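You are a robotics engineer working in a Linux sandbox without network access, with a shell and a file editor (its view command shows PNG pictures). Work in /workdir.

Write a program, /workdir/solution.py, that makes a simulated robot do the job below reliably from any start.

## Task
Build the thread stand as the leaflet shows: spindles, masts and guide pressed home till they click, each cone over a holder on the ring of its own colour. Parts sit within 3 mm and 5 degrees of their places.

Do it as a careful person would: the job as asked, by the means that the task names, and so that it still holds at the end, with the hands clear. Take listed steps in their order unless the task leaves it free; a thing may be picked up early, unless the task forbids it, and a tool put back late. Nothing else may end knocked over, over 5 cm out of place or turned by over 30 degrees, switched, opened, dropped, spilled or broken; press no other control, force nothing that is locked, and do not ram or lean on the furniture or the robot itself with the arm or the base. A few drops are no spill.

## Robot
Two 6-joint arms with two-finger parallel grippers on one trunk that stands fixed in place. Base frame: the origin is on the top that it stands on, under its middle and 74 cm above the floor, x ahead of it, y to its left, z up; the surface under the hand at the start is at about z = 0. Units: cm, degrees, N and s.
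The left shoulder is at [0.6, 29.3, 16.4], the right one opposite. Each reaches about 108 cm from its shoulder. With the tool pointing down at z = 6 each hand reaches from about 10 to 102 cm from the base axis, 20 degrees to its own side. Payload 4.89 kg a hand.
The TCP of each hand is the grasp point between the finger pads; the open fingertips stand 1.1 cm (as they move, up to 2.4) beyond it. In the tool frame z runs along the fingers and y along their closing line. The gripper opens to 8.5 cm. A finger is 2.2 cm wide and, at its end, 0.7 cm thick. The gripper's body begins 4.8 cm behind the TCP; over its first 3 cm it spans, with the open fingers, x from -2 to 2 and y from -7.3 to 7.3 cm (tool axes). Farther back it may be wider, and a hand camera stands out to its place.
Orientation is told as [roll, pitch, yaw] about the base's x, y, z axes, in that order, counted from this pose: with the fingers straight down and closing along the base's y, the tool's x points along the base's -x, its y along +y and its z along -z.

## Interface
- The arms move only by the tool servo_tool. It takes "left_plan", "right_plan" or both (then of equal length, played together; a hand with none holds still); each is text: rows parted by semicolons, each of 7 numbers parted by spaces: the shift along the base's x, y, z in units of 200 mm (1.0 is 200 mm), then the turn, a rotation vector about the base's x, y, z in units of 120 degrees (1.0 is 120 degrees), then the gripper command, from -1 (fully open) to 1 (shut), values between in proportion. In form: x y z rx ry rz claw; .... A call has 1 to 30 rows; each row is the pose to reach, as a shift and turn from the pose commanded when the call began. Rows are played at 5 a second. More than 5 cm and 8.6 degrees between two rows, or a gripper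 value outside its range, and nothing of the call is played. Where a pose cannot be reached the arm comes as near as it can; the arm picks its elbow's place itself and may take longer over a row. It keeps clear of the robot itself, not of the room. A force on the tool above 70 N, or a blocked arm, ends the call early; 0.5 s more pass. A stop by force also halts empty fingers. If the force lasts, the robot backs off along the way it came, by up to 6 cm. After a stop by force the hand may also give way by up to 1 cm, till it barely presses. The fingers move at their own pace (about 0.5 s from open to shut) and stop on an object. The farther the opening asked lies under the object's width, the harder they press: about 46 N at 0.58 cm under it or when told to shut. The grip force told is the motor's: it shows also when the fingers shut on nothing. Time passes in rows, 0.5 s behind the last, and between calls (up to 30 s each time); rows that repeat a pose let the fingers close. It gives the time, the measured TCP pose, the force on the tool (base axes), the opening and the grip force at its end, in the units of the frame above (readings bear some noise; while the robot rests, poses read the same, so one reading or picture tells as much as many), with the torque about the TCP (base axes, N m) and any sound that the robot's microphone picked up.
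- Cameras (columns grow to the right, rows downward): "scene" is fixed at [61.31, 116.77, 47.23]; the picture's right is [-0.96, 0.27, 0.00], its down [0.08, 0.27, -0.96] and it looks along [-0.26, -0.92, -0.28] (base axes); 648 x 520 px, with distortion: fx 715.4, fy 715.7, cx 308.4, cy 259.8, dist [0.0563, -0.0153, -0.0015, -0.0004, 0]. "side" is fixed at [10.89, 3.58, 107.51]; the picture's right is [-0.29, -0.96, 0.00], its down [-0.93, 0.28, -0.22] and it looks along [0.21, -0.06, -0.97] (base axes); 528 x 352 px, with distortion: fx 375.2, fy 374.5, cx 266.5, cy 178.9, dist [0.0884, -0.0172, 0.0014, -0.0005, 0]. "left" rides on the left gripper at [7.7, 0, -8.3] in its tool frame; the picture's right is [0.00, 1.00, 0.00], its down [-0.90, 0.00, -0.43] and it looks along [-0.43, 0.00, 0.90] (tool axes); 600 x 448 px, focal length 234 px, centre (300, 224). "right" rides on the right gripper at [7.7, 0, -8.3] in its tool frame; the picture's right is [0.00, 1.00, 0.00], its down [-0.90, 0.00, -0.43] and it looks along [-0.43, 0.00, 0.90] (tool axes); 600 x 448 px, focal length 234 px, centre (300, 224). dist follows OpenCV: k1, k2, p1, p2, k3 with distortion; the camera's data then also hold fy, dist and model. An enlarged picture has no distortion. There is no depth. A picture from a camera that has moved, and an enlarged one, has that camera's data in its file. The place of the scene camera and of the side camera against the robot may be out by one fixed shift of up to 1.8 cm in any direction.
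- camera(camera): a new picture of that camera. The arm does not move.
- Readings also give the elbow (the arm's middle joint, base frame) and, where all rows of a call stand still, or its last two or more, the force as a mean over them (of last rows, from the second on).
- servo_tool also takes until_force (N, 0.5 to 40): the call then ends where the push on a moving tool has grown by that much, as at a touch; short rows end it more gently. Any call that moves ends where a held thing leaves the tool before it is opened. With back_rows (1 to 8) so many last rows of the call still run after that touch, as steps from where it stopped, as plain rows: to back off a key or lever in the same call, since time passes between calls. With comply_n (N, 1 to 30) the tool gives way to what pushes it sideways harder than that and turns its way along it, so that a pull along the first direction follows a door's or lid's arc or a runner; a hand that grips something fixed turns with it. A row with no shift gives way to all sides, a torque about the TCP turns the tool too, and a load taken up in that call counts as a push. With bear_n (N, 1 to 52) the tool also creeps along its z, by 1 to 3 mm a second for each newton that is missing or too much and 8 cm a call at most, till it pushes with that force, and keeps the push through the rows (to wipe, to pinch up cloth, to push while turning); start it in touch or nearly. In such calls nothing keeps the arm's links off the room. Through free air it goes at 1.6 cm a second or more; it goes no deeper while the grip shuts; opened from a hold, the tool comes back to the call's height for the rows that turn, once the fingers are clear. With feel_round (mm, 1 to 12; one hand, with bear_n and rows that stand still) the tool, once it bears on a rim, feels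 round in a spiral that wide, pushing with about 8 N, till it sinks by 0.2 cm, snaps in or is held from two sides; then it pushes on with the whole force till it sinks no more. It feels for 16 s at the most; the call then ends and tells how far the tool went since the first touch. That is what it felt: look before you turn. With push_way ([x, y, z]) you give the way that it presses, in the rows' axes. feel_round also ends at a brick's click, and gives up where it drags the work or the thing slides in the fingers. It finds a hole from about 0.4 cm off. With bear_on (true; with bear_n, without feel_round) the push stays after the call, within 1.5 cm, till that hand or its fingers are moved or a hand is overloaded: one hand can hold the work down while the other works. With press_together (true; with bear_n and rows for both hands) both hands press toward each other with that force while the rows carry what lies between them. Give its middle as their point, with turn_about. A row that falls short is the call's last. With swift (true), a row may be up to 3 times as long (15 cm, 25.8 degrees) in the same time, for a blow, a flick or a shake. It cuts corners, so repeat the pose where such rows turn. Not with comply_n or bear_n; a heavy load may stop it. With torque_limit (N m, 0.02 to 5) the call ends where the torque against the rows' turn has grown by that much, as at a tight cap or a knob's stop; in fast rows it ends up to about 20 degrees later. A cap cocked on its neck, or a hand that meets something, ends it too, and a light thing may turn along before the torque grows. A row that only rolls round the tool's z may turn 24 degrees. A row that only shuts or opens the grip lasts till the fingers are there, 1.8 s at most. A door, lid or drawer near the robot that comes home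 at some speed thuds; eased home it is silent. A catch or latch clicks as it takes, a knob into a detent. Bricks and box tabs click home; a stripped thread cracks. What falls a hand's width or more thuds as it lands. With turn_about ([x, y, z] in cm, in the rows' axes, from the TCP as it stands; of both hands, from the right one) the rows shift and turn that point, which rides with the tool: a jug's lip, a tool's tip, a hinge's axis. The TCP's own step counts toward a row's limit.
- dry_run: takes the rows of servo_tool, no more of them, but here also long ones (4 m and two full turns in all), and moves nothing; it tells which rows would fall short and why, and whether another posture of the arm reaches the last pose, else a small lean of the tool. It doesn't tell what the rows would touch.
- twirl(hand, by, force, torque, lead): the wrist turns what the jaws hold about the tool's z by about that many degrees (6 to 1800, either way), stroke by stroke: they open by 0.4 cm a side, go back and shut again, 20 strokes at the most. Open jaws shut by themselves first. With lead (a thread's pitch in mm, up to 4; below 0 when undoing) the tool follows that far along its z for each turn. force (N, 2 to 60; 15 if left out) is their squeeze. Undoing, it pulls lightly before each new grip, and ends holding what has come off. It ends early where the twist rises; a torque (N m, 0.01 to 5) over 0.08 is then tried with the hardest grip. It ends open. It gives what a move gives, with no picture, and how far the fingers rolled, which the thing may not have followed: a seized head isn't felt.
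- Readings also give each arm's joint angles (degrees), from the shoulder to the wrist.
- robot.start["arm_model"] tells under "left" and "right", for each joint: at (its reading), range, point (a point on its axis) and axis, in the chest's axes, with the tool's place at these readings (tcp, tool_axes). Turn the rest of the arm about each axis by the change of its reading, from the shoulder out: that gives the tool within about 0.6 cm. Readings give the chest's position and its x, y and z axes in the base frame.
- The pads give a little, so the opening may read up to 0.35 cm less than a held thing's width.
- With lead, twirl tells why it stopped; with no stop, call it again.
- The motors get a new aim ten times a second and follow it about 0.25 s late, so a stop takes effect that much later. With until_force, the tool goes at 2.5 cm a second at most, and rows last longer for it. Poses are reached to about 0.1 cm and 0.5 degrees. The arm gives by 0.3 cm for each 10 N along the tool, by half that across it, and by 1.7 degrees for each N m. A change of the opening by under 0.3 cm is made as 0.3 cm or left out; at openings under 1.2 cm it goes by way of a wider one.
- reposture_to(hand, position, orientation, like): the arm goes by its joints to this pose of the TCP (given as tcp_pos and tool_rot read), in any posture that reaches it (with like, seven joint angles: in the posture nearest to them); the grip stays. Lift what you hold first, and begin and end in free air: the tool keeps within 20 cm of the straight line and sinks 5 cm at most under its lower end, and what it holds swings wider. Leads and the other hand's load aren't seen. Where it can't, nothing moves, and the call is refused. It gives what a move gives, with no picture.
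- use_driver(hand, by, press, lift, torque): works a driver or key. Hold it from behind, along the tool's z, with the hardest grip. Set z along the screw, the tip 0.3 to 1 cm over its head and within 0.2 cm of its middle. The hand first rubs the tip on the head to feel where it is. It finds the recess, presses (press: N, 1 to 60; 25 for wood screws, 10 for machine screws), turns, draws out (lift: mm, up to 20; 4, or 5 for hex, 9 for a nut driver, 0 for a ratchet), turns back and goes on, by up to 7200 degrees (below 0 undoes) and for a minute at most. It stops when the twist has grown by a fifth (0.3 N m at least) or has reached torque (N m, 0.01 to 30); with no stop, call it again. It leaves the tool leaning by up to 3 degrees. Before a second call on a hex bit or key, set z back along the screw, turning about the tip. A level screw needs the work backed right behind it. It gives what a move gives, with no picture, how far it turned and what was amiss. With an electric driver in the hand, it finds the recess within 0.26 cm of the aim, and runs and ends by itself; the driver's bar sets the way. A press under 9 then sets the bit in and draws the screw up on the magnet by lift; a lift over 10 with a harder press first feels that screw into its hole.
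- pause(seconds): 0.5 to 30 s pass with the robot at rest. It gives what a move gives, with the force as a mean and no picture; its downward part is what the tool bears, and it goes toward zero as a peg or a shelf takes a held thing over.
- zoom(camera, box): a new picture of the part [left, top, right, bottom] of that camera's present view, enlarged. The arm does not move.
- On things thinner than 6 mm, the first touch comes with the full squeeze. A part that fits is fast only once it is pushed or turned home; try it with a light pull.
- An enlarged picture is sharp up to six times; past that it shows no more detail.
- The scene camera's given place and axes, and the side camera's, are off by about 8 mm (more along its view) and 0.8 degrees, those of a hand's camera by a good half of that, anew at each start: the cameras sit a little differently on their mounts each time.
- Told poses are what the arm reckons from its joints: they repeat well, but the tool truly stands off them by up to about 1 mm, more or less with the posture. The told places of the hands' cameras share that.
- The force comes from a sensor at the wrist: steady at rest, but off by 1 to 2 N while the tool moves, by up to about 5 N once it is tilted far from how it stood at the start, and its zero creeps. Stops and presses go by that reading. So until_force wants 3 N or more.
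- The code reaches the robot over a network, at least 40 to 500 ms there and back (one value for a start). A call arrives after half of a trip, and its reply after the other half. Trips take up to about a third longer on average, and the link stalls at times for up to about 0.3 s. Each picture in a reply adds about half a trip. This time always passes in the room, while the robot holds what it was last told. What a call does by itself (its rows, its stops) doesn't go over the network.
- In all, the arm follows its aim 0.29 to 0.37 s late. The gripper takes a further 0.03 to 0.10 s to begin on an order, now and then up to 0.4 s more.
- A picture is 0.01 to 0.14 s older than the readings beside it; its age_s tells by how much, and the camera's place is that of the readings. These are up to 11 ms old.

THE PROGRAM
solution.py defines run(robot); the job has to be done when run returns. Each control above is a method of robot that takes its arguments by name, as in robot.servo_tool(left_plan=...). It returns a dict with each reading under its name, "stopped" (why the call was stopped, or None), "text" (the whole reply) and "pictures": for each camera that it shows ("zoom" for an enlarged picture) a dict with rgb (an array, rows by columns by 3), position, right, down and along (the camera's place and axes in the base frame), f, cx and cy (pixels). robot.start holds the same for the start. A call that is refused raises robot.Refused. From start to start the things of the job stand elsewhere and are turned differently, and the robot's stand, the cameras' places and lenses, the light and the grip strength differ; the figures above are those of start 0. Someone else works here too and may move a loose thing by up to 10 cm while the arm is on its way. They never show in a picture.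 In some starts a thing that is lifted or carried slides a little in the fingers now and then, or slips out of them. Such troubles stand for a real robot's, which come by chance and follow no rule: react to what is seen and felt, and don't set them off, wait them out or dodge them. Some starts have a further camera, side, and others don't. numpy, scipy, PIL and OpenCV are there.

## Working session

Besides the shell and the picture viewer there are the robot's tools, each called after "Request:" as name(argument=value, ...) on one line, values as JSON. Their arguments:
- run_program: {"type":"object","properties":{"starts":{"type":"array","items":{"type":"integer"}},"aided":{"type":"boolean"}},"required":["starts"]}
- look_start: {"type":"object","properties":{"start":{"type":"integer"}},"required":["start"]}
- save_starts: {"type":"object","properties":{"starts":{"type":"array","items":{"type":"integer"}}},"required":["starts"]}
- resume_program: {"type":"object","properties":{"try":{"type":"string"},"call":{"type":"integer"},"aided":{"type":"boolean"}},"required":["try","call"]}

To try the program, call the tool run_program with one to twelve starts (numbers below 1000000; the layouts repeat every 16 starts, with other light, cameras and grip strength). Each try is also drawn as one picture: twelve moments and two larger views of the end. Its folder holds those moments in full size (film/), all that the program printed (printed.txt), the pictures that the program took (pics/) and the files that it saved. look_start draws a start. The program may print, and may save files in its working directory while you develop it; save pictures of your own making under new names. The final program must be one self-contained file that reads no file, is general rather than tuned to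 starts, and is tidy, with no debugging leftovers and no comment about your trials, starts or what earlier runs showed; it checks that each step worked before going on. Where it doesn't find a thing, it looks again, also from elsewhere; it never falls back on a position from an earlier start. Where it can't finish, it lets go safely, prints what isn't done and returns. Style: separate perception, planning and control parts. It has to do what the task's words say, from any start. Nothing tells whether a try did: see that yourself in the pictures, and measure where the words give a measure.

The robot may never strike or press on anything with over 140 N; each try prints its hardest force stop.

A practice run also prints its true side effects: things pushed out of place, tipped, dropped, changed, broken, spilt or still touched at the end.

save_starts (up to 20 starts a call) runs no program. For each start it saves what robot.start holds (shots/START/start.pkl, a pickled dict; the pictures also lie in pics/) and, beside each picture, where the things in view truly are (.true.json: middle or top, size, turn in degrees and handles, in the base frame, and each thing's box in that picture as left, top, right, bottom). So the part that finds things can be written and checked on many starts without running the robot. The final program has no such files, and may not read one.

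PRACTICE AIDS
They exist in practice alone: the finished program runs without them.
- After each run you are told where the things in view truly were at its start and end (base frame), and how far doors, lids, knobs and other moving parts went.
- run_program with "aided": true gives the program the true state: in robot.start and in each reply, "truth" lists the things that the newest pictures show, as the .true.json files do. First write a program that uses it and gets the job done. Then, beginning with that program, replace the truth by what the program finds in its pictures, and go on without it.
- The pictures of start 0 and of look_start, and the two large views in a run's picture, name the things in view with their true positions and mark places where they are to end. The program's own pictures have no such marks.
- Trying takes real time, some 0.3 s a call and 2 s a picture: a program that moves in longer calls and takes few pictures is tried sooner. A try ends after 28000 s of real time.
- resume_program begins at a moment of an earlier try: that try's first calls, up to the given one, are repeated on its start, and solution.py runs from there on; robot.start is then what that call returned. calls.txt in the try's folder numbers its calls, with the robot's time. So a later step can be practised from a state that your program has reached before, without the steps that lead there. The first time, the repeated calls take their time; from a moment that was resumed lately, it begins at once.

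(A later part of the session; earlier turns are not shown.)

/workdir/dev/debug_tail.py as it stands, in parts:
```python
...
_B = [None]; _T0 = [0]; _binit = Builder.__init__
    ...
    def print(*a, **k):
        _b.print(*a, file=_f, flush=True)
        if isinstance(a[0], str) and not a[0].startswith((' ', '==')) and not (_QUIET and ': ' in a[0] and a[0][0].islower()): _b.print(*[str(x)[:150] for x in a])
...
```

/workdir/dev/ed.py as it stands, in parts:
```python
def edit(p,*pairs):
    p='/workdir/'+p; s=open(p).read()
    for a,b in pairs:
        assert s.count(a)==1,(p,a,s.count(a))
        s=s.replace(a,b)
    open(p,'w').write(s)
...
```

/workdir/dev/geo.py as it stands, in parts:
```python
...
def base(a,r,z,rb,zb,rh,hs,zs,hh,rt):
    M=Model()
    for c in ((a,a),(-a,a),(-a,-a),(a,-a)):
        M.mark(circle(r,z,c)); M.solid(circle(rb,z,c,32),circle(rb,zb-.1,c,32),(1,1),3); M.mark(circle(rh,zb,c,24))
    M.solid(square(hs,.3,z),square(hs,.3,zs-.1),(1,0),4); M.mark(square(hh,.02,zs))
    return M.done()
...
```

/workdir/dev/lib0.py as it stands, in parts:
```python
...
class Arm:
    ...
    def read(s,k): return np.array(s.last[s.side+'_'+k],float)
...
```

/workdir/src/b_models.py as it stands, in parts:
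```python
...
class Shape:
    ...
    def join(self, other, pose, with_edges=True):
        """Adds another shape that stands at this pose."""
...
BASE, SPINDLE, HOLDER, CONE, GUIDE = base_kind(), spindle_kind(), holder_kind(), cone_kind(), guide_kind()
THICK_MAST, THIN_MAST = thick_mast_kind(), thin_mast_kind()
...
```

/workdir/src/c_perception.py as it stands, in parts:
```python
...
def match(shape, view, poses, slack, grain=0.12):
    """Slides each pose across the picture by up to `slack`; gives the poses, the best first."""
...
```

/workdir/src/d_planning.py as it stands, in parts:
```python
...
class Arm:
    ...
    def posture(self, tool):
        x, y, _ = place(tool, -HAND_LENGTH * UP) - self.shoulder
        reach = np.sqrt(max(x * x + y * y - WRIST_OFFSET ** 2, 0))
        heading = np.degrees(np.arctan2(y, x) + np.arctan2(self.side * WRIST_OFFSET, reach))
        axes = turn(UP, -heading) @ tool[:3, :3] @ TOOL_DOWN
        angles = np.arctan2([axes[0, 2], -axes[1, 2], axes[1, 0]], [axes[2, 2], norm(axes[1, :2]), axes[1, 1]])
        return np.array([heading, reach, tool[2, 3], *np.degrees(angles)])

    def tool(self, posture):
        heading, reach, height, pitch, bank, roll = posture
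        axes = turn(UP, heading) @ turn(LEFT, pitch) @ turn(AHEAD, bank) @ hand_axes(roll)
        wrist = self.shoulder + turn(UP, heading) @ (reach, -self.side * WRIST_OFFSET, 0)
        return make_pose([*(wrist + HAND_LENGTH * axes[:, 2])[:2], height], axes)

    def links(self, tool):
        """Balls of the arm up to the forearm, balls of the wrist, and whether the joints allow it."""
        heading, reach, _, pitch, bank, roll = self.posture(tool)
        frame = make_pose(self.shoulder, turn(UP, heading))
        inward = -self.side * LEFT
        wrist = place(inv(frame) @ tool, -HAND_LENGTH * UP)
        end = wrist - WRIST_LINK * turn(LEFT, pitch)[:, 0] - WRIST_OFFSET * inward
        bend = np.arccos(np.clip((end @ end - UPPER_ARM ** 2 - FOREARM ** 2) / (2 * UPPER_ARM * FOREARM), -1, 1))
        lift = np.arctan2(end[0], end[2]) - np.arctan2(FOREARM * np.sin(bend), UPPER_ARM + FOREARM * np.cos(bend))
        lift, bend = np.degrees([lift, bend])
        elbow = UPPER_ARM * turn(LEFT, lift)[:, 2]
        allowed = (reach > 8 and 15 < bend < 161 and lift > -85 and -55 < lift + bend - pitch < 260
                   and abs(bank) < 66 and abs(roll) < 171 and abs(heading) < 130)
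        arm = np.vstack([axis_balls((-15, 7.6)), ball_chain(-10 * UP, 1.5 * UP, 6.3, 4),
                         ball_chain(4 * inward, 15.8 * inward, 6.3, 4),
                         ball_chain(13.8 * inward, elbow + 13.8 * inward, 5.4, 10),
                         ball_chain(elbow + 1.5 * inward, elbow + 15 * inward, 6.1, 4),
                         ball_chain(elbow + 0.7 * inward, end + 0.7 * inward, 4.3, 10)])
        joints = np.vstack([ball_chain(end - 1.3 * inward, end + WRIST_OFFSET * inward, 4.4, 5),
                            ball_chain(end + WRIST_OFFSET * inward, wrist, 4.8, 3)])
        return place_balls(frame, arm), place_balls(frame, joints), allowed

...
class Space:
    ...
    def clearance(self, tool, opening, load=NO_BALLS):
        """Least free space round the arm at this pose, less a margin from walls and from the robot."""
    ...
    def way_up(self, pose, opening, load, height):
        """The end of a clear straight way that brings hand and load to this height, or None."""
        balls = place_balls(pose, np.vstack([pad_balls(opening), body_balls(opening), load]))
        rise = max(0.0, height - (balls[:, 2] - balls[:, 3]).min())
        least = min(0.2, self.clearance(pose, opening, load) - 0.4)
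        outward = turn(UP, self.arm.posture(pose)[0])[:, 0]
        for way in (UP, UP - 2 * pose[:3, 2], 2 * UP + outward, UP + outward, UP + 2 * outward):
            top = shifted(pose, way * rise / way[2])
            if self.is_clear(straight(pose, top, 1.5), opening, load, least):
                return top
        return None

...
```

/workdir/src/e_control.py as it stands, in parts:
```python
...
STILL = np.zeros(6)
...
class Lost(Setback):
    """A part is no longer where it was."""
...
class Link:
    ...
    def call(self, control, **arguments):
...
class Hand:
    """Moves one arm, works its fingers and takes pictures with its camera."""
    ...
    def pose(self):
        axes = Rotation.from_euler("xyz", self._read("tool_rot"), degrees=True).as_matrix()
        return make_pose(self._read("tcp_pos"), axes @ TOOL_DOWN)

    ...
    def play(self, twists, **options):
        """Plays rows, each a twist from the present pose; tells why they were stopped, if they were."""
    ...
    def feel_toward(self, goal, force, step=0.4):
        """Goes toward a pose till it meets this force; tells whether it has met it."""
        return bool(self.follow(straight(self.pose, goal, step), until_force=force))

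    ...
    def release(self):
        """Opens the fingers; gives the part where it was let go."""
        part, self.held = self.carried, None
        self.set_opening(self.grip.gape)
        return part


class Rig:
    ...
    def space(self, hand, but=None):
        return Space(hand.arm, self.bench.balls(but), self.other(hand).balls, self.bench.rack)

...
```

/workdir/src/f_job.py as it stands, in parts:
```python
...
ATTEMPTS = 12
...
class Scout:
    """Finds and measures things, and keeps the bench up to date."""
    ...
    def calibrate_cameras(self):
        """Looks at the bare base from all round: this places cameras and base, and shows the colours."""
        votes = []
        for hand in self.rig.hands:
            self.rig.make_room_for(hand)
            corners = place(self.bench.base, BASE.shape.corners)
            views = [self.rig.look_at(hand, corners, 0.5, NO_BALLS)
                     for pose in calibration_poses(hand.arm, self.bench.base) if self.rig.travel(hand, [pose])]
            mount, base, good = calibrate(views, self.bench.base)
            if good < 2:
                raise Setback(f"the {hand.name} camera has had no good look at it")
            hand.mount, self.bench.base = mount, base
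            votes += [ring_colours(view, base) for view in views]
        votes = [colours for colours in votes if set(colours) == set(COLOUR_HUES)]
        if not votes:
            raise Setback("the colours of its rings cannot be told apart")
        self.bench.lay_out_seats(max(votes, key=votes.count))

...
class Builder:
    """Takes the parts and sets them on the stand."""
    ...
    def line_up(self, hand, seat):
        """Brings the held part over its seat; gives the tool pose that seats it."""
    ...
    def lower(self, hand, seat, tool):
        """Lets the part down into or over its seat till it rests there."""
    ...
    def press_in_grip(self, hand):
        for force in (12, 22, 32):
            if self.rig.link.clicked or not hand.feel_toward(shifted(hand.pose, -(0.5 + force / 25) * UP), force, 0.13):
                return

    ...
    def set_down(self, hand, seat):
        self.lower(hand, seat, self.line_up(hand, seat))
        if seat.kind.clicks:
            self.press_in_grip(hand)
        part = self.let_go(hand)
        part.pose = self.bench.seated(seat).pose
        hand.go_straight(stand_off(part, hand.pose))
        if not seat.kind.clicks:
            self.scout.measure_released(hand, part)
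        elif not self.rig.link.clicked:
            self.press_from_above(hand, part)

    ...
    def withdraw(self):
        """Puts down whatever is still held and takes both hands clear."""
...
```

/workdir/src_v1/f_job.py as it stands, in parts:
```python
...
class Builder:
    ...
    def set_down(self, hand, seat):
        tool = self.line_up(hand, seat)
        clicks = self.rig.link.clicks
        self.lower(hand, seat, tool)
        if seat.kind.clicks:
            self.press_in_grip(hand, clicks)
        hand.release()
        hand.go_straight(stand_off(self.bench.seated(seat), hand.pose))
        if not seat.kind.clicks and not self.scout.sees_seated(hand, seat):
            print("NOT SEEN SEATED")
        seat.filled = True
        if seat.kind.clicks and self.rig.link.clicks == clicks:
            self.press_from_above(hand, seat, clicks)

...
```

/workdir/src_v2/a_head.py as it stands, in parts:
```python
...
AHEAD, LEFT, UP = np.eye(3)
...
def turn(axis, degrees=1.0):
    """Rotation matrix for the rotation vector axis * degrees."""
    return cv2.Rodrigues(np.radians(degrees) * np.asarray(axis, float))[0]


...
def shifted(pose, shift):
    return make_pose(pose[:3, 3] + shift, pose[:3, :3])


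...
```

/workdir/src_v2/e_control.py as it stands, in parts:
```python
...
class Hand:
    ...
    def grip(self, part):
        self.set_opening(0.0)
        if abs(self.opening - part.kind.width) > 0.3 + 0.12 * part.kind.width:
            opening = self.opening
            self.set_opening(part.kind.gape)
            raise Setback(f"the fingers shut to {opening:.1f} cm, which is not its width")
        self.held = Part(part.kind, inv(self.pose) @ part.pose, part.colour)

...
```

```bash
cd /workdir && cat > dev/tail_drop.py <<'E'


# ---------------- deliberate drops, for practice ----------------
_RNG = [None]; _DUE = [None]; _LEFT = [0]; ATTEMPTS = 8; _PDROP = {'spindle': .5, 'cone holder': .5, 'cone': .6}
_grip1 = Hand.close_on
def _grip2(self, part, grip):
    _grip1(self, part, grip); _DUE[0] = None
    if _LEFT[0]: _LEFT[0] -= 1; _DUE[0] = int(_RNG[0].choice([2, 3, 4, 5, 6, 8, 10, 13, 16, 20]))
Hand.close_on = _grip2
_play0 = Hand.play
def _play(self, twists, **o):
    if self.held and _DUE[0] is not None and not o:
        if _DUE[0] < len(twists):
            k, _DUE[0] = _DUE[0], None; kind = self.held.kind
            tw = (list(twists) + [twists[-1]] * 3)[:k + 2]; tw += [tw[-1]] * 2
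            rows = ";".join(" ".join(f"{v:.5f}" for v in (*t[:3] / 20, *t[3:] / 120, 1 if i < k else 1 - 2 * (self.grip.width + 1.3) / 8.5)) for i, t in enumerate(tw))
            before = [t['centre'] for t in self.link.call('camera', camera='scene')['truth']]
            self.link.call('servo_tool', **{self.name + '_plan': rows})
            self.link.call('pause', seconds=2)
            T = self.link.call('camera', camera='scene')['truth']
            print('  #%d DROP' % _N[0], kind.name, 'from', self.pose[:3, 3], 'base', _B[0].bench.base[:2, 3], '->', [(t['name'], t['centre'], t['tilt']) for t in T if min(norm(np.subtract(t['centre'], c)) for c in before) > .4])
            raise Lost("it has slipped from the fingers", self.release().middle)
        _DUE[0] -= len(twists)
    return _play0(self, twists, **o)
Hand.play = _play
_mh0 = Scout.measure_held
def _mh(self, hand):
    if _DUE[0] is not None: _DUE[0] = 0; hand.play([STILL] * 2)
    _mh0(self, hand)
Scout.measure_held = _mh
_fill1 = Builder.fill
def _fill2(self, seat):
    if _RNG[0] is None: _RNG[0] = np.random.default_rng(int(abs(self.rig.link.robot.start['pictures']['scene']['f']) * 1000) + _SEED)
    b = self.bench
    if any(s.kind is k and s.colour == seat.colour for s in _SKIPPED for k in {HOLDER: [SPINDLE], CONE: [SPINDLE, HOLDER], THIN_MAST: [THICK_MAST], GUIDE: [THICK_MAST, THIN_MAST]}.get(seat.kind, [])):
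        _SKIPPED.append(seat); b.seats = [s for s in b.seats if s is not seat]; return
    _LEFT[0] = int(_RNG[0].random() < _PDROP.get(seat.kind.name, .85)); d = _LEFT[0]
    try:
        _fill1(self, seat)
        if d: print('  RECOVERED', seat.kind.name)
    except Stuck as e:
        print('FAILED', seat, e); _SKIPPED.append(seat); b.seats = [s for s in b.seats if s is not seat]
        self.withdraw(); self.lost_at = None; self.scout.vain_searches = 0
Builder.fill = _fill2
_SKIPPED = []; _SEED = 0; _QUIET = True
E
python3 - <<'E'
import sys; sys.path.insert(0,'/workdir/dev')
from ed import *
edit('src/f_job.py',('''        self.lower(hand, seat, self.line_up(hand, seat))
        if seat.kind.clicks:
            self.press_in_grip(hand)
''','''        tool = self.line_up(hand, seat)
        self.lower(hand, seat, tool)
        drift = (hand.pose[:3, 3] - tool[:3, 3]) * (1, 1, 0)
        if seat.kind.clicks:
            self.press_in_grip(hand)
        elif norm(drift) > 0.07:
            hand.feel_toward(shifted(hand.pose, -drift), 3)
'''),
('''        for hand in self.rig.hands:
            if self.rig.space(hand).clearance(hand.pose, hand.opening, hand.load) < 1.0:
                hand.feel_toward(shifted(hand.pose, 3 * UP), 25, 0.5)
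''','''        """Raises each hand that is near something; outward too, if the arm is in its own way."""
        for hand in self.rig.hands:
            start = hand.pose
            if self.rig.space(hand).clearance(start, hand.opening, hand.load) < 1.0:
                for way in (UP, UP + hand.arm.outward(start)):
                    if hand.feel_toward(shifted(start, 3 * way), 25, 0.5) or hand.pose[2, 3] > start[2, 3] + 2:
                        break
'''))
edit('src/d_planning.py',("        outward = turn(UP, self.arm.posture(pose)[0])[:, 0]\n","        outward = self.arm.outward(pose)\n"),
('''    def links(self, tool):''','''    def outward(self, tool):
        return turn(UP, self.posture(tool)[0])[:, 0]

    def links(self, tool):'''))
E
dev/mk.sh debug_tail.py tail_drop.py
```

```text
2007 solution.py
```

Request:
run_program(starts=[26,27,28,29,30,31,32,34], aided=true)

```text
start 26: the program ran to its end; ended at 1271 s after 741 calls; force stops 0; side effects: none; picture: runs/013_start26/film.png
truly, at the start (base frame, cm): thread stand base middle [27.1, 0.5, 1.8], turned -1.0 degrees; cone holder middle [29.2, -15.2, 2.6], turned -57.0 degrees; thread cone middle [36.0, 18.5, 5.9], turned 90.0 degrees; cone holder middle [17.4, -30.8, 1.8], turned -106.0 degrees; thread cone middle [32.5, 33.3, 5.9], turned 44.0 degrees; cone holder middle [24.6, -27.4, 2.6], turned -109.0 degrees; thread cone middle [41.5, 35.1, 5.9], turned 90.0 degrees; cone holder middle [30.5, -40.3, 2.6], turned 99.0 degrees; thread cone middle [44.5, 23.8, 5.9], turned 90.0 degrees; spindle middle [34.5, -19.6, 4.9], turned 90.0 degrees; spindle middle [34.5, -26.2, 4.9], turned 90.0 degrees; spindle middle [34.5, -32.8, 4.9], turned 90.0 degrees; spindle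 middle [34.5, -39.4, 4.9], turned 90.0 degrees; thick mast middle [44.0, -24.0, 7.0], turned -90.0 degrees; thin mast middle [44.0, -35.0, 6.7], turned -90.0 degrees; thread guide middle [19.4, 25.6, 2.2], turned -5.0 degrees
truly, at the end (base frame, cm): thread stand base middle [27.1, 0.5, 1.8], turned -1.0 degrees; cone holder middle [32.0, 5.2, 4.4], turned -89.0 degrees; thread cone middle [22.2, -4.2, 6.5], turned 119.0 degrees; cone holder middle [30.0, -2.6, 3.0], turned -71.0 degrees; thread cone middle [32.5, 33.3, 5.9], turned 44.0 degrees; cone holder middle [22.4, 5.4, 4.4], turned -105.0 degrees; thread cone middle [31.9, 5.3, 6.5], turned 89.0 degrees; cone holder middle [22.2, -4.2, 4.4], turned -148.0 degrees; thread cone middle [22.3, 5.4, 6.5], turned 73.0 degrees; spindle middle [34.0, -19.4, 4.9], turned 101.0 degrees; spindle middle [32.0, 5.2, 5.5], turned 91.0 degrees; spindle middle [22.4, 5.4, 5.5], turned 109.0 degrees; spindle middle [22.2, -4.2, 5.5], turned 108.0 degrees; thick mast middle [27.1, 0.5, 7.6], turned 89.0 degrees; thin mast middle [27.1, 0.5, 17.3], turned 90.0 degrees; thread guide middle [6.9, -13.9, 1.6], turned -109.0 degrees
FAILED spindle on the yellow ring the spindle on the yellow ring could not be set
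FAILED guide the guide could not be set
The thread stand is built.
VERDICT filled 11/15 worst 0.13 bad []
END calls 740 t 1269.9 real 1604

start 27: the program ran to its end; ended at 1129 s after 686 calls; force stops 1, the hardest at 70 N; side effects: none; picture: runs/013_start27/film.png
truly, at the start (base frame, cm): thread stand base middle [27.2, -10.7, 1.8], turned 38.0 degrees; cone holder middle [22.0, -30.0, 2.6], turned 104.0 degrees; thread cone middle [47.7, 0.4, 5.4], turned 76.0 degrees; cone holder middle [17.7, -36.0, 1.8], turned -151.0 degrees; thread cone middle [35.7, 17.3, 5.9], turned 92.0 degrees; cone holder middle [29.8, -39.1, 2.6], turned -25.0 degrees; thread cone middle [45.3, 14.2, 5.9], turned 32.0 degrees; cone holder middle [28.8, -49.3, 2.6], turned -46.0 degrees; thread cone middle [37.1, 35.4, 5.6], turned 102.0 degrees; spindle middle [34.5, -29.6, 4.9], turned 90.0 degrees; spindle middle [34.5, -36.2, 4.9], turned 90.0 degrees; spindle middle [34.5, -42.8, 4.9], turned 90.0 degrees; spindle middle [34.5, -49.4, 4.9], turned 90.0 degrees; thick mast middle [44.0, -34.0, 7.0], turned -90.0 degrees; thin mast middle [44.0, -45.0, 6.7], turned -90.0 degrees; thread guide middle [17.4, 21.8, 1.6], turned -135.0 degrees
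truly, at the end (base frame, cm): thread stand base middle [27.2, -10.7, 1.8], turned 38.0 degrees; cone holder middle [20.4, -9.9, 4.4], turned 77.0 degrees; thread cone middle [26.4, -17.4, 6.5], turned 37.0 degrees; cone holder middle [15.7, -35.6, 1.8], turned -159.0 degrees; thread cone middle [35.7, 17.3, 5.9], turned 92.0 degrees; cone holder middle [26.4, -17.4, 4.4], turned 111.0 degrees; thread cone middle [28.0, -3.9, 6.5], turned 97.0 degrees; cone holder middle [28.0, -3.9, 4.4], turned 28.0 degrees; thread cone middle [20.4, -9.9, 6.5], turned -44.0 degrees; spindle middle [28.0, -3.9, 5.5], turned 97.0 degrees; spindle middle [26.4, -17.4, 5.5], turned 140.0 degrees; spindle middle [20.5, -9.9, 5.5], turned 117.0 degrees; spindle middle [33.9, -11.5, 5.5], turned 115.0 degrees; thick mast middle [27.2, -10.7, 7.6], turned -52.0 degrees; thin mast middle [27.2, -10.7, 17.3], turned -52.0 degrees; thread guide middle [27.2, -10.7, 23.4], turned 39.0 degrees
FAILED cone holder on the yellow ring the cone holder on the yellow ring could not be set
The thread stand is built.
VERDICT filled 13/15 worst 0.06 bad []
END calls 685 t 1128.8 real 1410

start 28: the program ran to its end; ended at 805 s after 590 calls; force stops 0; side effects: stand cone green was dropped, not set down; stand cone yellow was dropped, not set down; stand cone red was dropped, not set down; picture: runs/013_start28/film.png
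truly, at the start (base frame, cm): thread stand base middle [38.9, 1.8, 1.8], turned 1.0 degrees; cone holder middle [30.0, -14.7, 2.2], turned 162.0 degrees; thread cone middle [42.4, 17.5, 5.9], turned 121.0 degrees; cone holder middle [28.4, -27.5, 2.6], turned -142.0 degrees; thread cone middle [32.5, 36.1, 5.9], turned 175.0 degrees; cone holder middle [26.1, -34.5, 2.6], turned -136.0 degrees; thread cone middle [47.8, 28.4, 5.9], turned -156.0 degrees; cone holder middle [23.7, -17.2, 2.6], turned -174.0 degrees; thread cone middle [52.8, 37.2, 5.6], turned 95.0 degrees; spindle middle [33.7, -21.0, 4.9], turned 90.0 degrees; spindle middle [33.7, -27.6, 4.9], turned 90.0 degrees; spindle middle [33.7, -34.2, 4.9], turned 90.0 degrees; spindle middle [33.6, -40.8, 4.9], turned 90.0 degrees; thick mast middle [43.2, -25.4, 7.0], turned -90.0 degrees; thin mast middle [43.1, -36.4, 6.7], turned -90.0 degrees; thread guide middle [20.0, 31.6, 2.4], turned -135.0 degrees
truly, at the end (base frame, cm): thread stand base middle [38.9, 1.8, 1.8], turned 1.0 degrees; cone holder middle [38.6, -2.9, 3.0], turned 176.0 degrees; thread cone middle [34.2, -3.0, 6.5], turned -55.0 degrees; cone holder middle [33.9, 6.5, 4.4], turned -145.0 degrees; thread cone middle [48.9, -7.4, 2.3], turned 101.0 degrees; cone holder middle [43.8, -2.9, 4.4], turned -125.0 degrees; thread cone middle [47.4, 28.0, 5.9], turned -156.0 degrees; cone holder middle [34.1, -3.1, 4.4], turned -110.0 degrees; thread cone middle [61.9, 25.1, 2.3], turned -45.0 degrees; spindle middle [34.0, 6.5, 5.5], turned 74.0 degrees; spindle middle [43.6, 6.7, 5.5], turned 1.0 degrees; spindle middle [34.2, -3.1, 5.5], turned 107.0 degrees; spindle middle [43.8, -2.9, 5.5], turned -158.0 degrees; thick mast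 middle [41.1, -0.6, 2.4], turned 92.0 degrees; thin mast middle [43.1, -36.5, 6.7], turned -90.0 degrees; thread guide middle [20.0, 31.6, 2.4], turned -135.0 degrees
FAILED cone holder on the blue ring the cone holder on the blue ring could not be set
FAILED thick mast the thick mast could not be set
FAILED cone on the green ring the cone on the green ring could not be set
FAILED cone on the yellow ring the cone on the yellow ring could not be set
The thread stand is built.
VERDICT filled 8/15 worst 0.12 bad []
END calls 589 t 800.0 real 987

start 29: the program ran to its end; ended at 1007 s after 734 calls; force stops 0; side effects: none; picture: runs/013_start29/film.png
truly, at the start (base frame, cm): thread stand base middle [29.2, 0.1, 1.8], turned 28.0 degrees; cone holder middle [18.8, -18.2, 2.2], turned -88.0 degrees; thread cone middle [46.8, 7.8, 5.1], turned -55.0 degrees; cone holder middle [18.8, -32.1, 2.2], turned 64.0 degrees; thread cone middle [43.0, 35.4, 5.9], turned -152.0 degrees; cone holder middle [28.2, -33.4, 2.6], turned 117.0 degrees; thread cone middle [39.8, 24.5, 5.9], turned 118.0 degrees; cone holder middle [30.7, -27.5, 2.6], turned 3.0 degrees; thread cone middle [53.8, 37.6, 5.6], turned -60.0 degrees; spindle middle [34.5, -19.6, 4.9], turned 90.0 degrees; spindle middle [34.5, -26.2, 4.9], turned 90.0 degrees; spindle middle [34.5, -32.8, 4.9], turned 90.0 degrees; spindle middle [34.5, -39.4, 4.9], turned 90.0 degrees; thick mast middle [44.0, -24.0, 7.0], turned -90.0 degrees; thin mast middle [44.0, -35.0, 6.7], turned -90.0 degrees; thread guide middle [14.2, 23.8, 1.6], turned 114.0 degrees
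truly, at the end (base frame, cm): 
FAILED cone holder on the yellow ring the cone holder on the yellow ring could not be set
The thread stand is built.
VERDICT filled 13/15 worst 0.00 bad []
END calls 733 t 1006.9 real 1328

start 30: the program ran to its end; ended at 935 s after 650 calls; force stops 0; side effects: none; picture: runs/013_start30/film.png
truly, at the start (base frame, cm): thread stand base middle [35.5, -2.3, 1.8], turned 13.0 degrees; cone holder middle [14.0, -12.4, 1.8], turned 87.0 degrees; thread cone middle [39.8, 11.8, 5.6], turned 101.0 degrees; cone holder middle [17.6, -25.2, 1.8], turned 177.0 degrees; thread cone middle [46.7, 42.1, 5.9], turned 72.0 degrees; cone holder middle [20.6, -31.6, 2.6], turned 147.0 degrees; thread cone middle [41.8, 32.5, 5.9], turned -13.0 degrees; cone holder middle [16.4, -18.5, 1.8], turned -165.0 degrees; thread cone middle [53.3, 30.2, 5.6], turned -9.0 degrees; spindle middle [34.5, -19.6, 4.9], turned 90.0 degrees; spindle middle [34.5, -26.2, 4.9], turned 90.0 degrees; spindle middle [34.5, -32.8, 4.9], turned 90.0 degrees; spindle middle [34.5, -39.4, 4.9], turned 90.0 degrees; thick mast middle [44.0, -24.0, 7.0], turned -90.0 degrees; thin mast middle [44.0, -35.0, 6.7], turned -90.0 degrees; thread guide middle [28.3, 30.0, 2.4], turned -5.0 degrees
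truly, at the end (base frame, cm): thread stand base middle [35.5, -2.3, 1.8], turned 13.0 degrees; cone holder middle [6.5, -2.0, 1.6], turned 65.0 degrees; thread cone middle [31.8, -8.1, 6.5], turned -144.0 degrees; cone holder middle [29.7, 1.3, 4.4], turned 103.0 degrees; thread cone middle [46.7, 42.1, 5.9], turned 72.0 degrees; cone holder middle [31.9, -8.0, 4.4], turned 85.0 degrees; thread cone middle [39.3, 3.4, 6.5], turned 17.0 degrees; cone holder middle [39.1, 3.4, 4.4], turned -175.0 degrees; thread cone middle [29.8, 1.3, 6.5], turned -11.0 degrees; spindle middle [39.1, 3.5, 5.5], turned 104.0 degrees; spindle middle [41.2, -5.9, 5.5], turned 61.0 degrees; spindle middle [29.7, 1.3, 5.5], turned 108.0 degrees; spindle middle [31.9, -8.0, 5.5], turned 50.0 degrees; thick mast middle [35.5, -2.3, 7.6], turned -78.0 degrees; thin mast middle [35.5, -2.3, 17.3], turned 12.0 degrees; thread guide middle [35.5, -2.3, 23.4], turned 102.0 degrees
FAILED cone holder on the yellow ring the cone holder on the yellow ring could not be set
The thread stand is built.
VERDICT filled 13/15 worst 0.22 bad []
END calls 649 t 935.3 real 1303

start 31: the program ran to its end; ended at 1090 s after 724 calls; force stops 0; side effects: stand cone blue was dropped, not set down; stand cone yellow was dropped, not set down; stand cone red was dropped, not set down; picture: runs/013_start31/film.png
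truly, at the start (base frame, cm): thread stand base middle [35.5, -14.2, 1.8], turned -179.0 degrees; cone holder middle [26.4, -50.5, 2.6], turned 156.0 degrees; thread cone middle [35.9, 2.9, 5.9], turned 48.0 degrees; cone holder middle [21.8, -43.5, 2.6], turned -180.0 degrees; thread cone middle [33.2, 21.6, 5.9], turned -158.0 degrees; cone holder middle [29.2, -43.9, 2.6], turned 57.0 degrees; thread cone middle [36.4, 33.8, 5.6], turned -171.0 degrees; cone holder middle [8.8, -22.3, 1.8], turned 159.0 degrees; thread cone middle [40.7, 11.6, 5.9], turned 95.0 degrees; spindle middle [34.5, -29.6, 4.9], turned 90.0 degrees; spindle middle [34.5, -36.2, 4.9], turned 90.0 degrees; spindle middle [34.5, -42.8, 4.9], turned 90.0 degrees; spindle middle [34.5, -49.4, 4.9], turned 90.0 degrees; thick mast middle [44.0, -34.0, 7.0], turned -90.0 degrees; thin mast middle [44.0, -45.0, 6.7], turned -90.0 degrees; thread guide middle [14.3, 19.3, 1.6], turned 36.0 degrees
truly, at the end (base frame, cm): thread stand base middle [35.5, -14.2, 1.8], turned -179.0 degrees; cone holder middle [40.3, -9.4, 4.4], turned 173.0 degrees; thread cone middle [40.2, -9.4, 6.5], turned -30.0 degrees; cone holder middle [40.3, -18.9, 4.4], turned -4.0 degrees; thread cone middle [30.6, -9.5, 6.5], turned -161.0 degrees; cone holder middle [30.6, -9.5, 4.4], turned 89.0 degrees; thread cone middle [30.7, -19.1, 6.5], turned -40.0 degrees; cone holder middle [30.7, -19.1, 4.4], turned 66.0 degrees; thread cone middle [40.3, -19.0, 6.5], turned 103.0 degrees; spindle middle [40.2, -9.4, 5.5], turned 93.0 degrees; spindle middle [30.6, -9.5, 5.5], turned 126.0 degrees; spindle middle [30.7, -19.1, 5.5], turned 124.0 degrees; spindle middle [40.3, -19.0, 5.5], turned 137.0 degrees;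 thick mast middle [35.5, -14.2, 7.6], turned -179.0 degrees; thin mast middle [35.5, -14.2, 17.3], turned -89.0 degrees; thread guide middle [35.5, -14.2, 23.4], turned 90.0 degrees
The thread stand is built.
VERDICT filled 15/15 worst 0.07 bad []
END calls 723 t 1089.4 real 1359

start 32: the program ran to its end; ended at 1305 s after 893 calls; force stops 0; side effects: none; picture: runs/013_start32/film.png
truly, at the start (base frame, cm): thread stand base middle [26.5, -4.4, 1.8], turned -23.0 degrees; cone holder middle [8.4, -21.3, 1.8], turned 81.0 degrees; thread cone middle [44.0, -7.1, 5.1], turned 35.0 degrees; cone holder middle [28.7, -33.5, 2.6], turned 144.0 degrees; thread cone middle [38.9, 40.0, 5.6], turned 120.0 degrees; cone holder middle [18.8, -41.6, 2.2], turned 33.0 degrees; thread cone middle [35.7, 21.4, 5.9], turned 170.0 degrees; cone holder middle [27.2, -45.8, 2.6], turned 110.0 degrees; thread cone middle [53.4, 23.3, 5.6], turned -102.0 degrees; spindle middle [34.5, -24.6, 4.9], turned 90.0 degrees; spindle middle [34.5, -31.2, 4.9], turned 90.0 degrees; spindle middle [34.5, -37.8, 4.9], turned 90.0 degrees; spindle middle [34.5, -44.4, 4.9], turned 90.0 degrees; thick mast middle [44.0, -29.0, 7.0], turned -90.0 degrees; thin mast middle [44.0, -40.0, 6.7], turned -90.0 degrees; thread guide middle [8.1, 23.0, 1.6], turned -91.0 degrees
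truly, at the end (base frame, cm): thread stand base middle [26.4, -4.4, 1.8], turned -23.0 degrees; thread cone middle [20.1, -6.9, 6.5], turned -29.0 degrees; cone holder middle [29.0, -10.7, 4.4], turned -122.0 degrees; thread cone middle [29.1, -10.7, 6.5], turned 80.0 degrees; cone holder middle [32.7, -1.8, 4.4], turned 77.0 degrees; thread cone middle [32.7, -1.7, 6.5], turned -4.0 degrees; cone holder middle [23.9, 1.9, 4.4], turned 135.0 degrees; thread cone middle [23.8, 1.9, 6.5], turned -144.0 degrees; spindle middle [23.8, 1.9, 5.5], turned 47.0 degrees; spindle middle [20.2, -7.0, 5.5], turned 27.0 degrees; spindle middle [32.7, -1.8, 5.5], turned -151.0 degrees; spindle middle [29.0, -10.7, 5.5], turned 113.0 degrees; thick mast middle [26.4, -4.4, 7.6], turned 159.0 degrees; thin mast middle [26.4, -4.4, 17.3], turned -112.0 degrees; thread guide middle [26.4, -4.4, 23.4], turned -112.0 degrees; parts board middle [36.0, -34.5, 1.2], turned -90.0 degrees
The thread stand is built.
VERDICT filled 15/15 worst 0.11 bad ['cone holder on the red ring 9.62 0']
END calls 892 t 1304.9 real 1692

start 34: the program ran to its end; ended at 1390 s after 750 calls; force stops 0; side effects: none; picture: runs/013_start34/film.png
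truly, at the start (base frame, cm): thread stand base middle [26.7, -0.4, 1.8], turned 0.0 degrees; cone holder middle [19.6, -13.2, 2.2], turned -127.0 degrees; thread cone middle [45.1, 7.0, 5.1], turned -102.0 degrees; cone holder middle [28.8, -25.6, 2.6], turned -156.0 degrees; thread cone middle [31.7, 41.4, 5.9], turned 71.0 degrees; cone holder middle [23.3, -31.0, 2.6], turned -91.0 degrees; thread cone middle [44.5, 42.6, 5.9], turned 62.0 degrees; cone holder middle [7.1, -16.8, 1.8], turned -33.0 degrees; thread cone middle [53.2, 34.3, 5.7], turned -91.0 degrees; spindle middle [34.5, -19.6, 4.9], turned 90.0 degrees; spindle middle [34.5, -26.2, 4.9], turned 90.0 degrees; spindle middle [34.5, -32.8, 4.9], turned 90.0 degrees; spindle middle [34.5, -39.4, 4.9], turned 90.0 degrees; thick mast middle [44.0, -24.0, 7.0], turned -90.0 degrees; thin mast middle [44.0, -35.0, 6.7], turned -90.0 degrees; thread guide middle [8.3, 24.3, 1.6], turned -170.0 degrees
truly, at the end (base frame, cm): thread stand base middle [26.7, -0.4, 1.8], turned 1.0 degrees; cone holder middle [19.6, -13.2, 2.2], turned -127.0 degrees; thread cone middle [21.8, -5.3, 6.5], turned -45.0 degrees; cone holder middle [21.9, 4.3, 4.4], turned -151.0 degrees; thread cone middle [31.6, -5.2, 6.5], turned 26.0 degrees; cone holder middle [31.6, -5.1, 4.4], turned -127.0 degrees; thread cone middle [44.5, 42.6, 5.9], turned 62.0 degrees; cone holder middle [21.9, -5.3, 4.4], turned -98.0 degrees; thread cone middle [21.9, 4.4, 6.5], turned -92.0 degrees; spindle middle [31.6, -5.2, 5.5], turned 57.0 degrees; spindle middle [34.5, -26.2, 4.9], turned 90.0 degrees; spindle middle [21.9, 4.4, 5.5], turned 108.0 degrees; spindle middle [22.0, -5.2, 5.5], turned 123.0 degrees; thick mast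 middle [26.7, -0.4, 7.6], turned 90.0 degrees; thin mast middle [26.7, -0.4, 17.3], turned -90.0 degrees; thread guide middle [21.0, 30.1, 2.4], turned -15.0 degrees
FAILED spindle on the blue ring the spindle on the blue ring could not be set
FAILED guide the guide could not be set
The thread stand is built.
VERDICT filled 11/15 worst 0.15 bad []
END calls 749 t 1389.2 real 2730
```

```bash
cd /workdir && cat > dev/sum.py <<'E'
import sys,glob,re
from collections import Counter
tot=Counter()
for f in sorted(glob.glob(f'/workdir/runs/{sys.argv[1]}_start*/log.txt')):
    for blk in open(f).read().split('\n== ')[1:]:
        L=blk.split('\n'); d=[l for l in L if 'DROP' in l]; kind=L[0].split(' on the')[0].split('  (')[0]; fail='FAILED' in blk
        sb=[re.sub(r'^[a-z ]*: ','',l)[:60] for l in L[1:] if re.match('[a-z]',l) and ': ' in l]
        if d: tot[kind,'fail' if fail else 'ok']+=1
        if fail or len(sb)>int(sys.argv[2]):
            c=[]; 
            for s in sb:
                if c and c[-1][0]==s: c[-1][1]+=1
                else: c.append([s,1])
            print(f.split('/')[-2],'FAIL' if fail else 'ok',L[0][:40],re.sub(r'\s+',' ',d[0])[:230] if d else '', '\n     ',' | '.join(s+(' x%d'%n if n>1 else '') for s,n in c))
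print(sorted(tot.items()))
E
python3 dev/sum.py 013 2
```

```text
013_start26 FAIL spindle on the yellow ring  (#170 t=262   
      it is no longer where it was seen x3 | neither hand can get at it x5
013_start26 FAIL guide  (#629 t=1064 real=1288)  #648 DROP guide from [27.53 0.39 29.96] base [27.19 0.42] -> [('thread guide', [6.9, -13.9, 1.6], 180)] 
      it has slipped from the fingers | neither hand can get at it x7
013_start27 ok spindle on the green ring  (#99 t=131 re  #113 DROP spindle from [ 28.43 -17.62 19.82] base [ 27.18 -10.63] -> [('spindle', [29.5, -16.3, 1.8], 90)] 
      it has slipped from the fingers | it is no longer where it was seen x2 | it had to be put down for another grasp
013_start27 FAIL cone holder on the yellow ring  (#393 t=  
      neither hand can get at it x8
013_start28 FAIL cone holder on the blue ring  (#334 t=45  #348 DROP cone holder from [42.04 2.82 17.27] base [38.86 1.76] -> [('cone holder', [37.7, -2.9, 3.0], 97)] 
      it has slipped from the fingers | it is no longer where it was seen x7
013_start28 FAIL thick mast  (#435 t=596 real=721)  #450 DROP thick mast from [38.9 1.71 18.18] base [38.86 1.76] -> [('thick mast', [41.1, -0.6, 2.4], 88)] 
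      it has slipped from the fingers | neither hand can get at it x7
013_start28 FAIL cone on the green ring  (#490 t=625 real  #505 DROP cone from [48.45 22.9 25.6 ] base [38.86 1.76] -> [('thread cone', [47.4, 28.0, 5.9], 0), ('thread cone', [61.9, 25.1, 2.3], 96)] 
      it has slipped from the fingers | neither hand can get at it x7
013_start28 FAIL cone on the yellow ring  (#566 t=765 rea  #582 DROP cone from [43.67 -2.81 21.75] base [38.79 1.87] -> [('thread cone', [48.9, -7.4, 2.3], 96)] 
      it has slipped from the fingers | neither hand can get at it x7
013_start29 ok spindle on the yellow ring  (#169 t=222   
      it is no longer where it was seen x2 | the fingers shut to 0.0 cm, which is not its width | it is no longer where it was seen x2
013_start29 FAIL cone holder on the yellow ring  (#415 t=  #431 DROP cone holder from [ 16.44 -19.71 10.39] base [29.14 0.12] -> [] 
      it has slipped from the fingers | neither hand can get at it x7
013_start30 FAIL cone holder on the yellow ring  (#343 t=  
      neither hand can get at it x8
013_start31 ok thin mast  (#601 t=876 real=1073)  #618 DROP thin mast from [ 43.99 -34.41 24.31] base [ 35.4 -14.29] -> [('thin mast', [37.0, -40.0, 1.5], 89)] 
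      it has slipped from the fingers | there is no room to put it down x5 | it had to be put down for another grasp
013_start34 ok spindle on the yellow ring  (#230 t=298   
      it is no longer where it was seen | it has slipped from the fingers | it is no longer where it was seen | the fingers met something on the way down
013_start34 FAIL spindle on the blue ring  (#317 t=455 re  
      neither hand can get at it x8
013_start34 FAIL guide  (#575 t=875 real=1072)  #593 DROP guide from [24.33 2.72 28.73] base [26.75 -0.35] -> [('thread guide', [11.1, 25.0, 1.6], 180)] 
      it has slipped from the fingers | it does not go onto its seat x7
[(('cone', 'fail'), 2), (('cone', 'ok'), 17), (('cone holder', 'fail'), 2), (('cone holder', 'ok'), 13), (('guide', 'fail'), 2), (('guide', 'ok'), 5), (('spindle', 'ok'), 14), (('thick mast', 'fail'), 1), (('thick mast', 'ok'), 7), (('thin mast', 'ok'), 6)]
```

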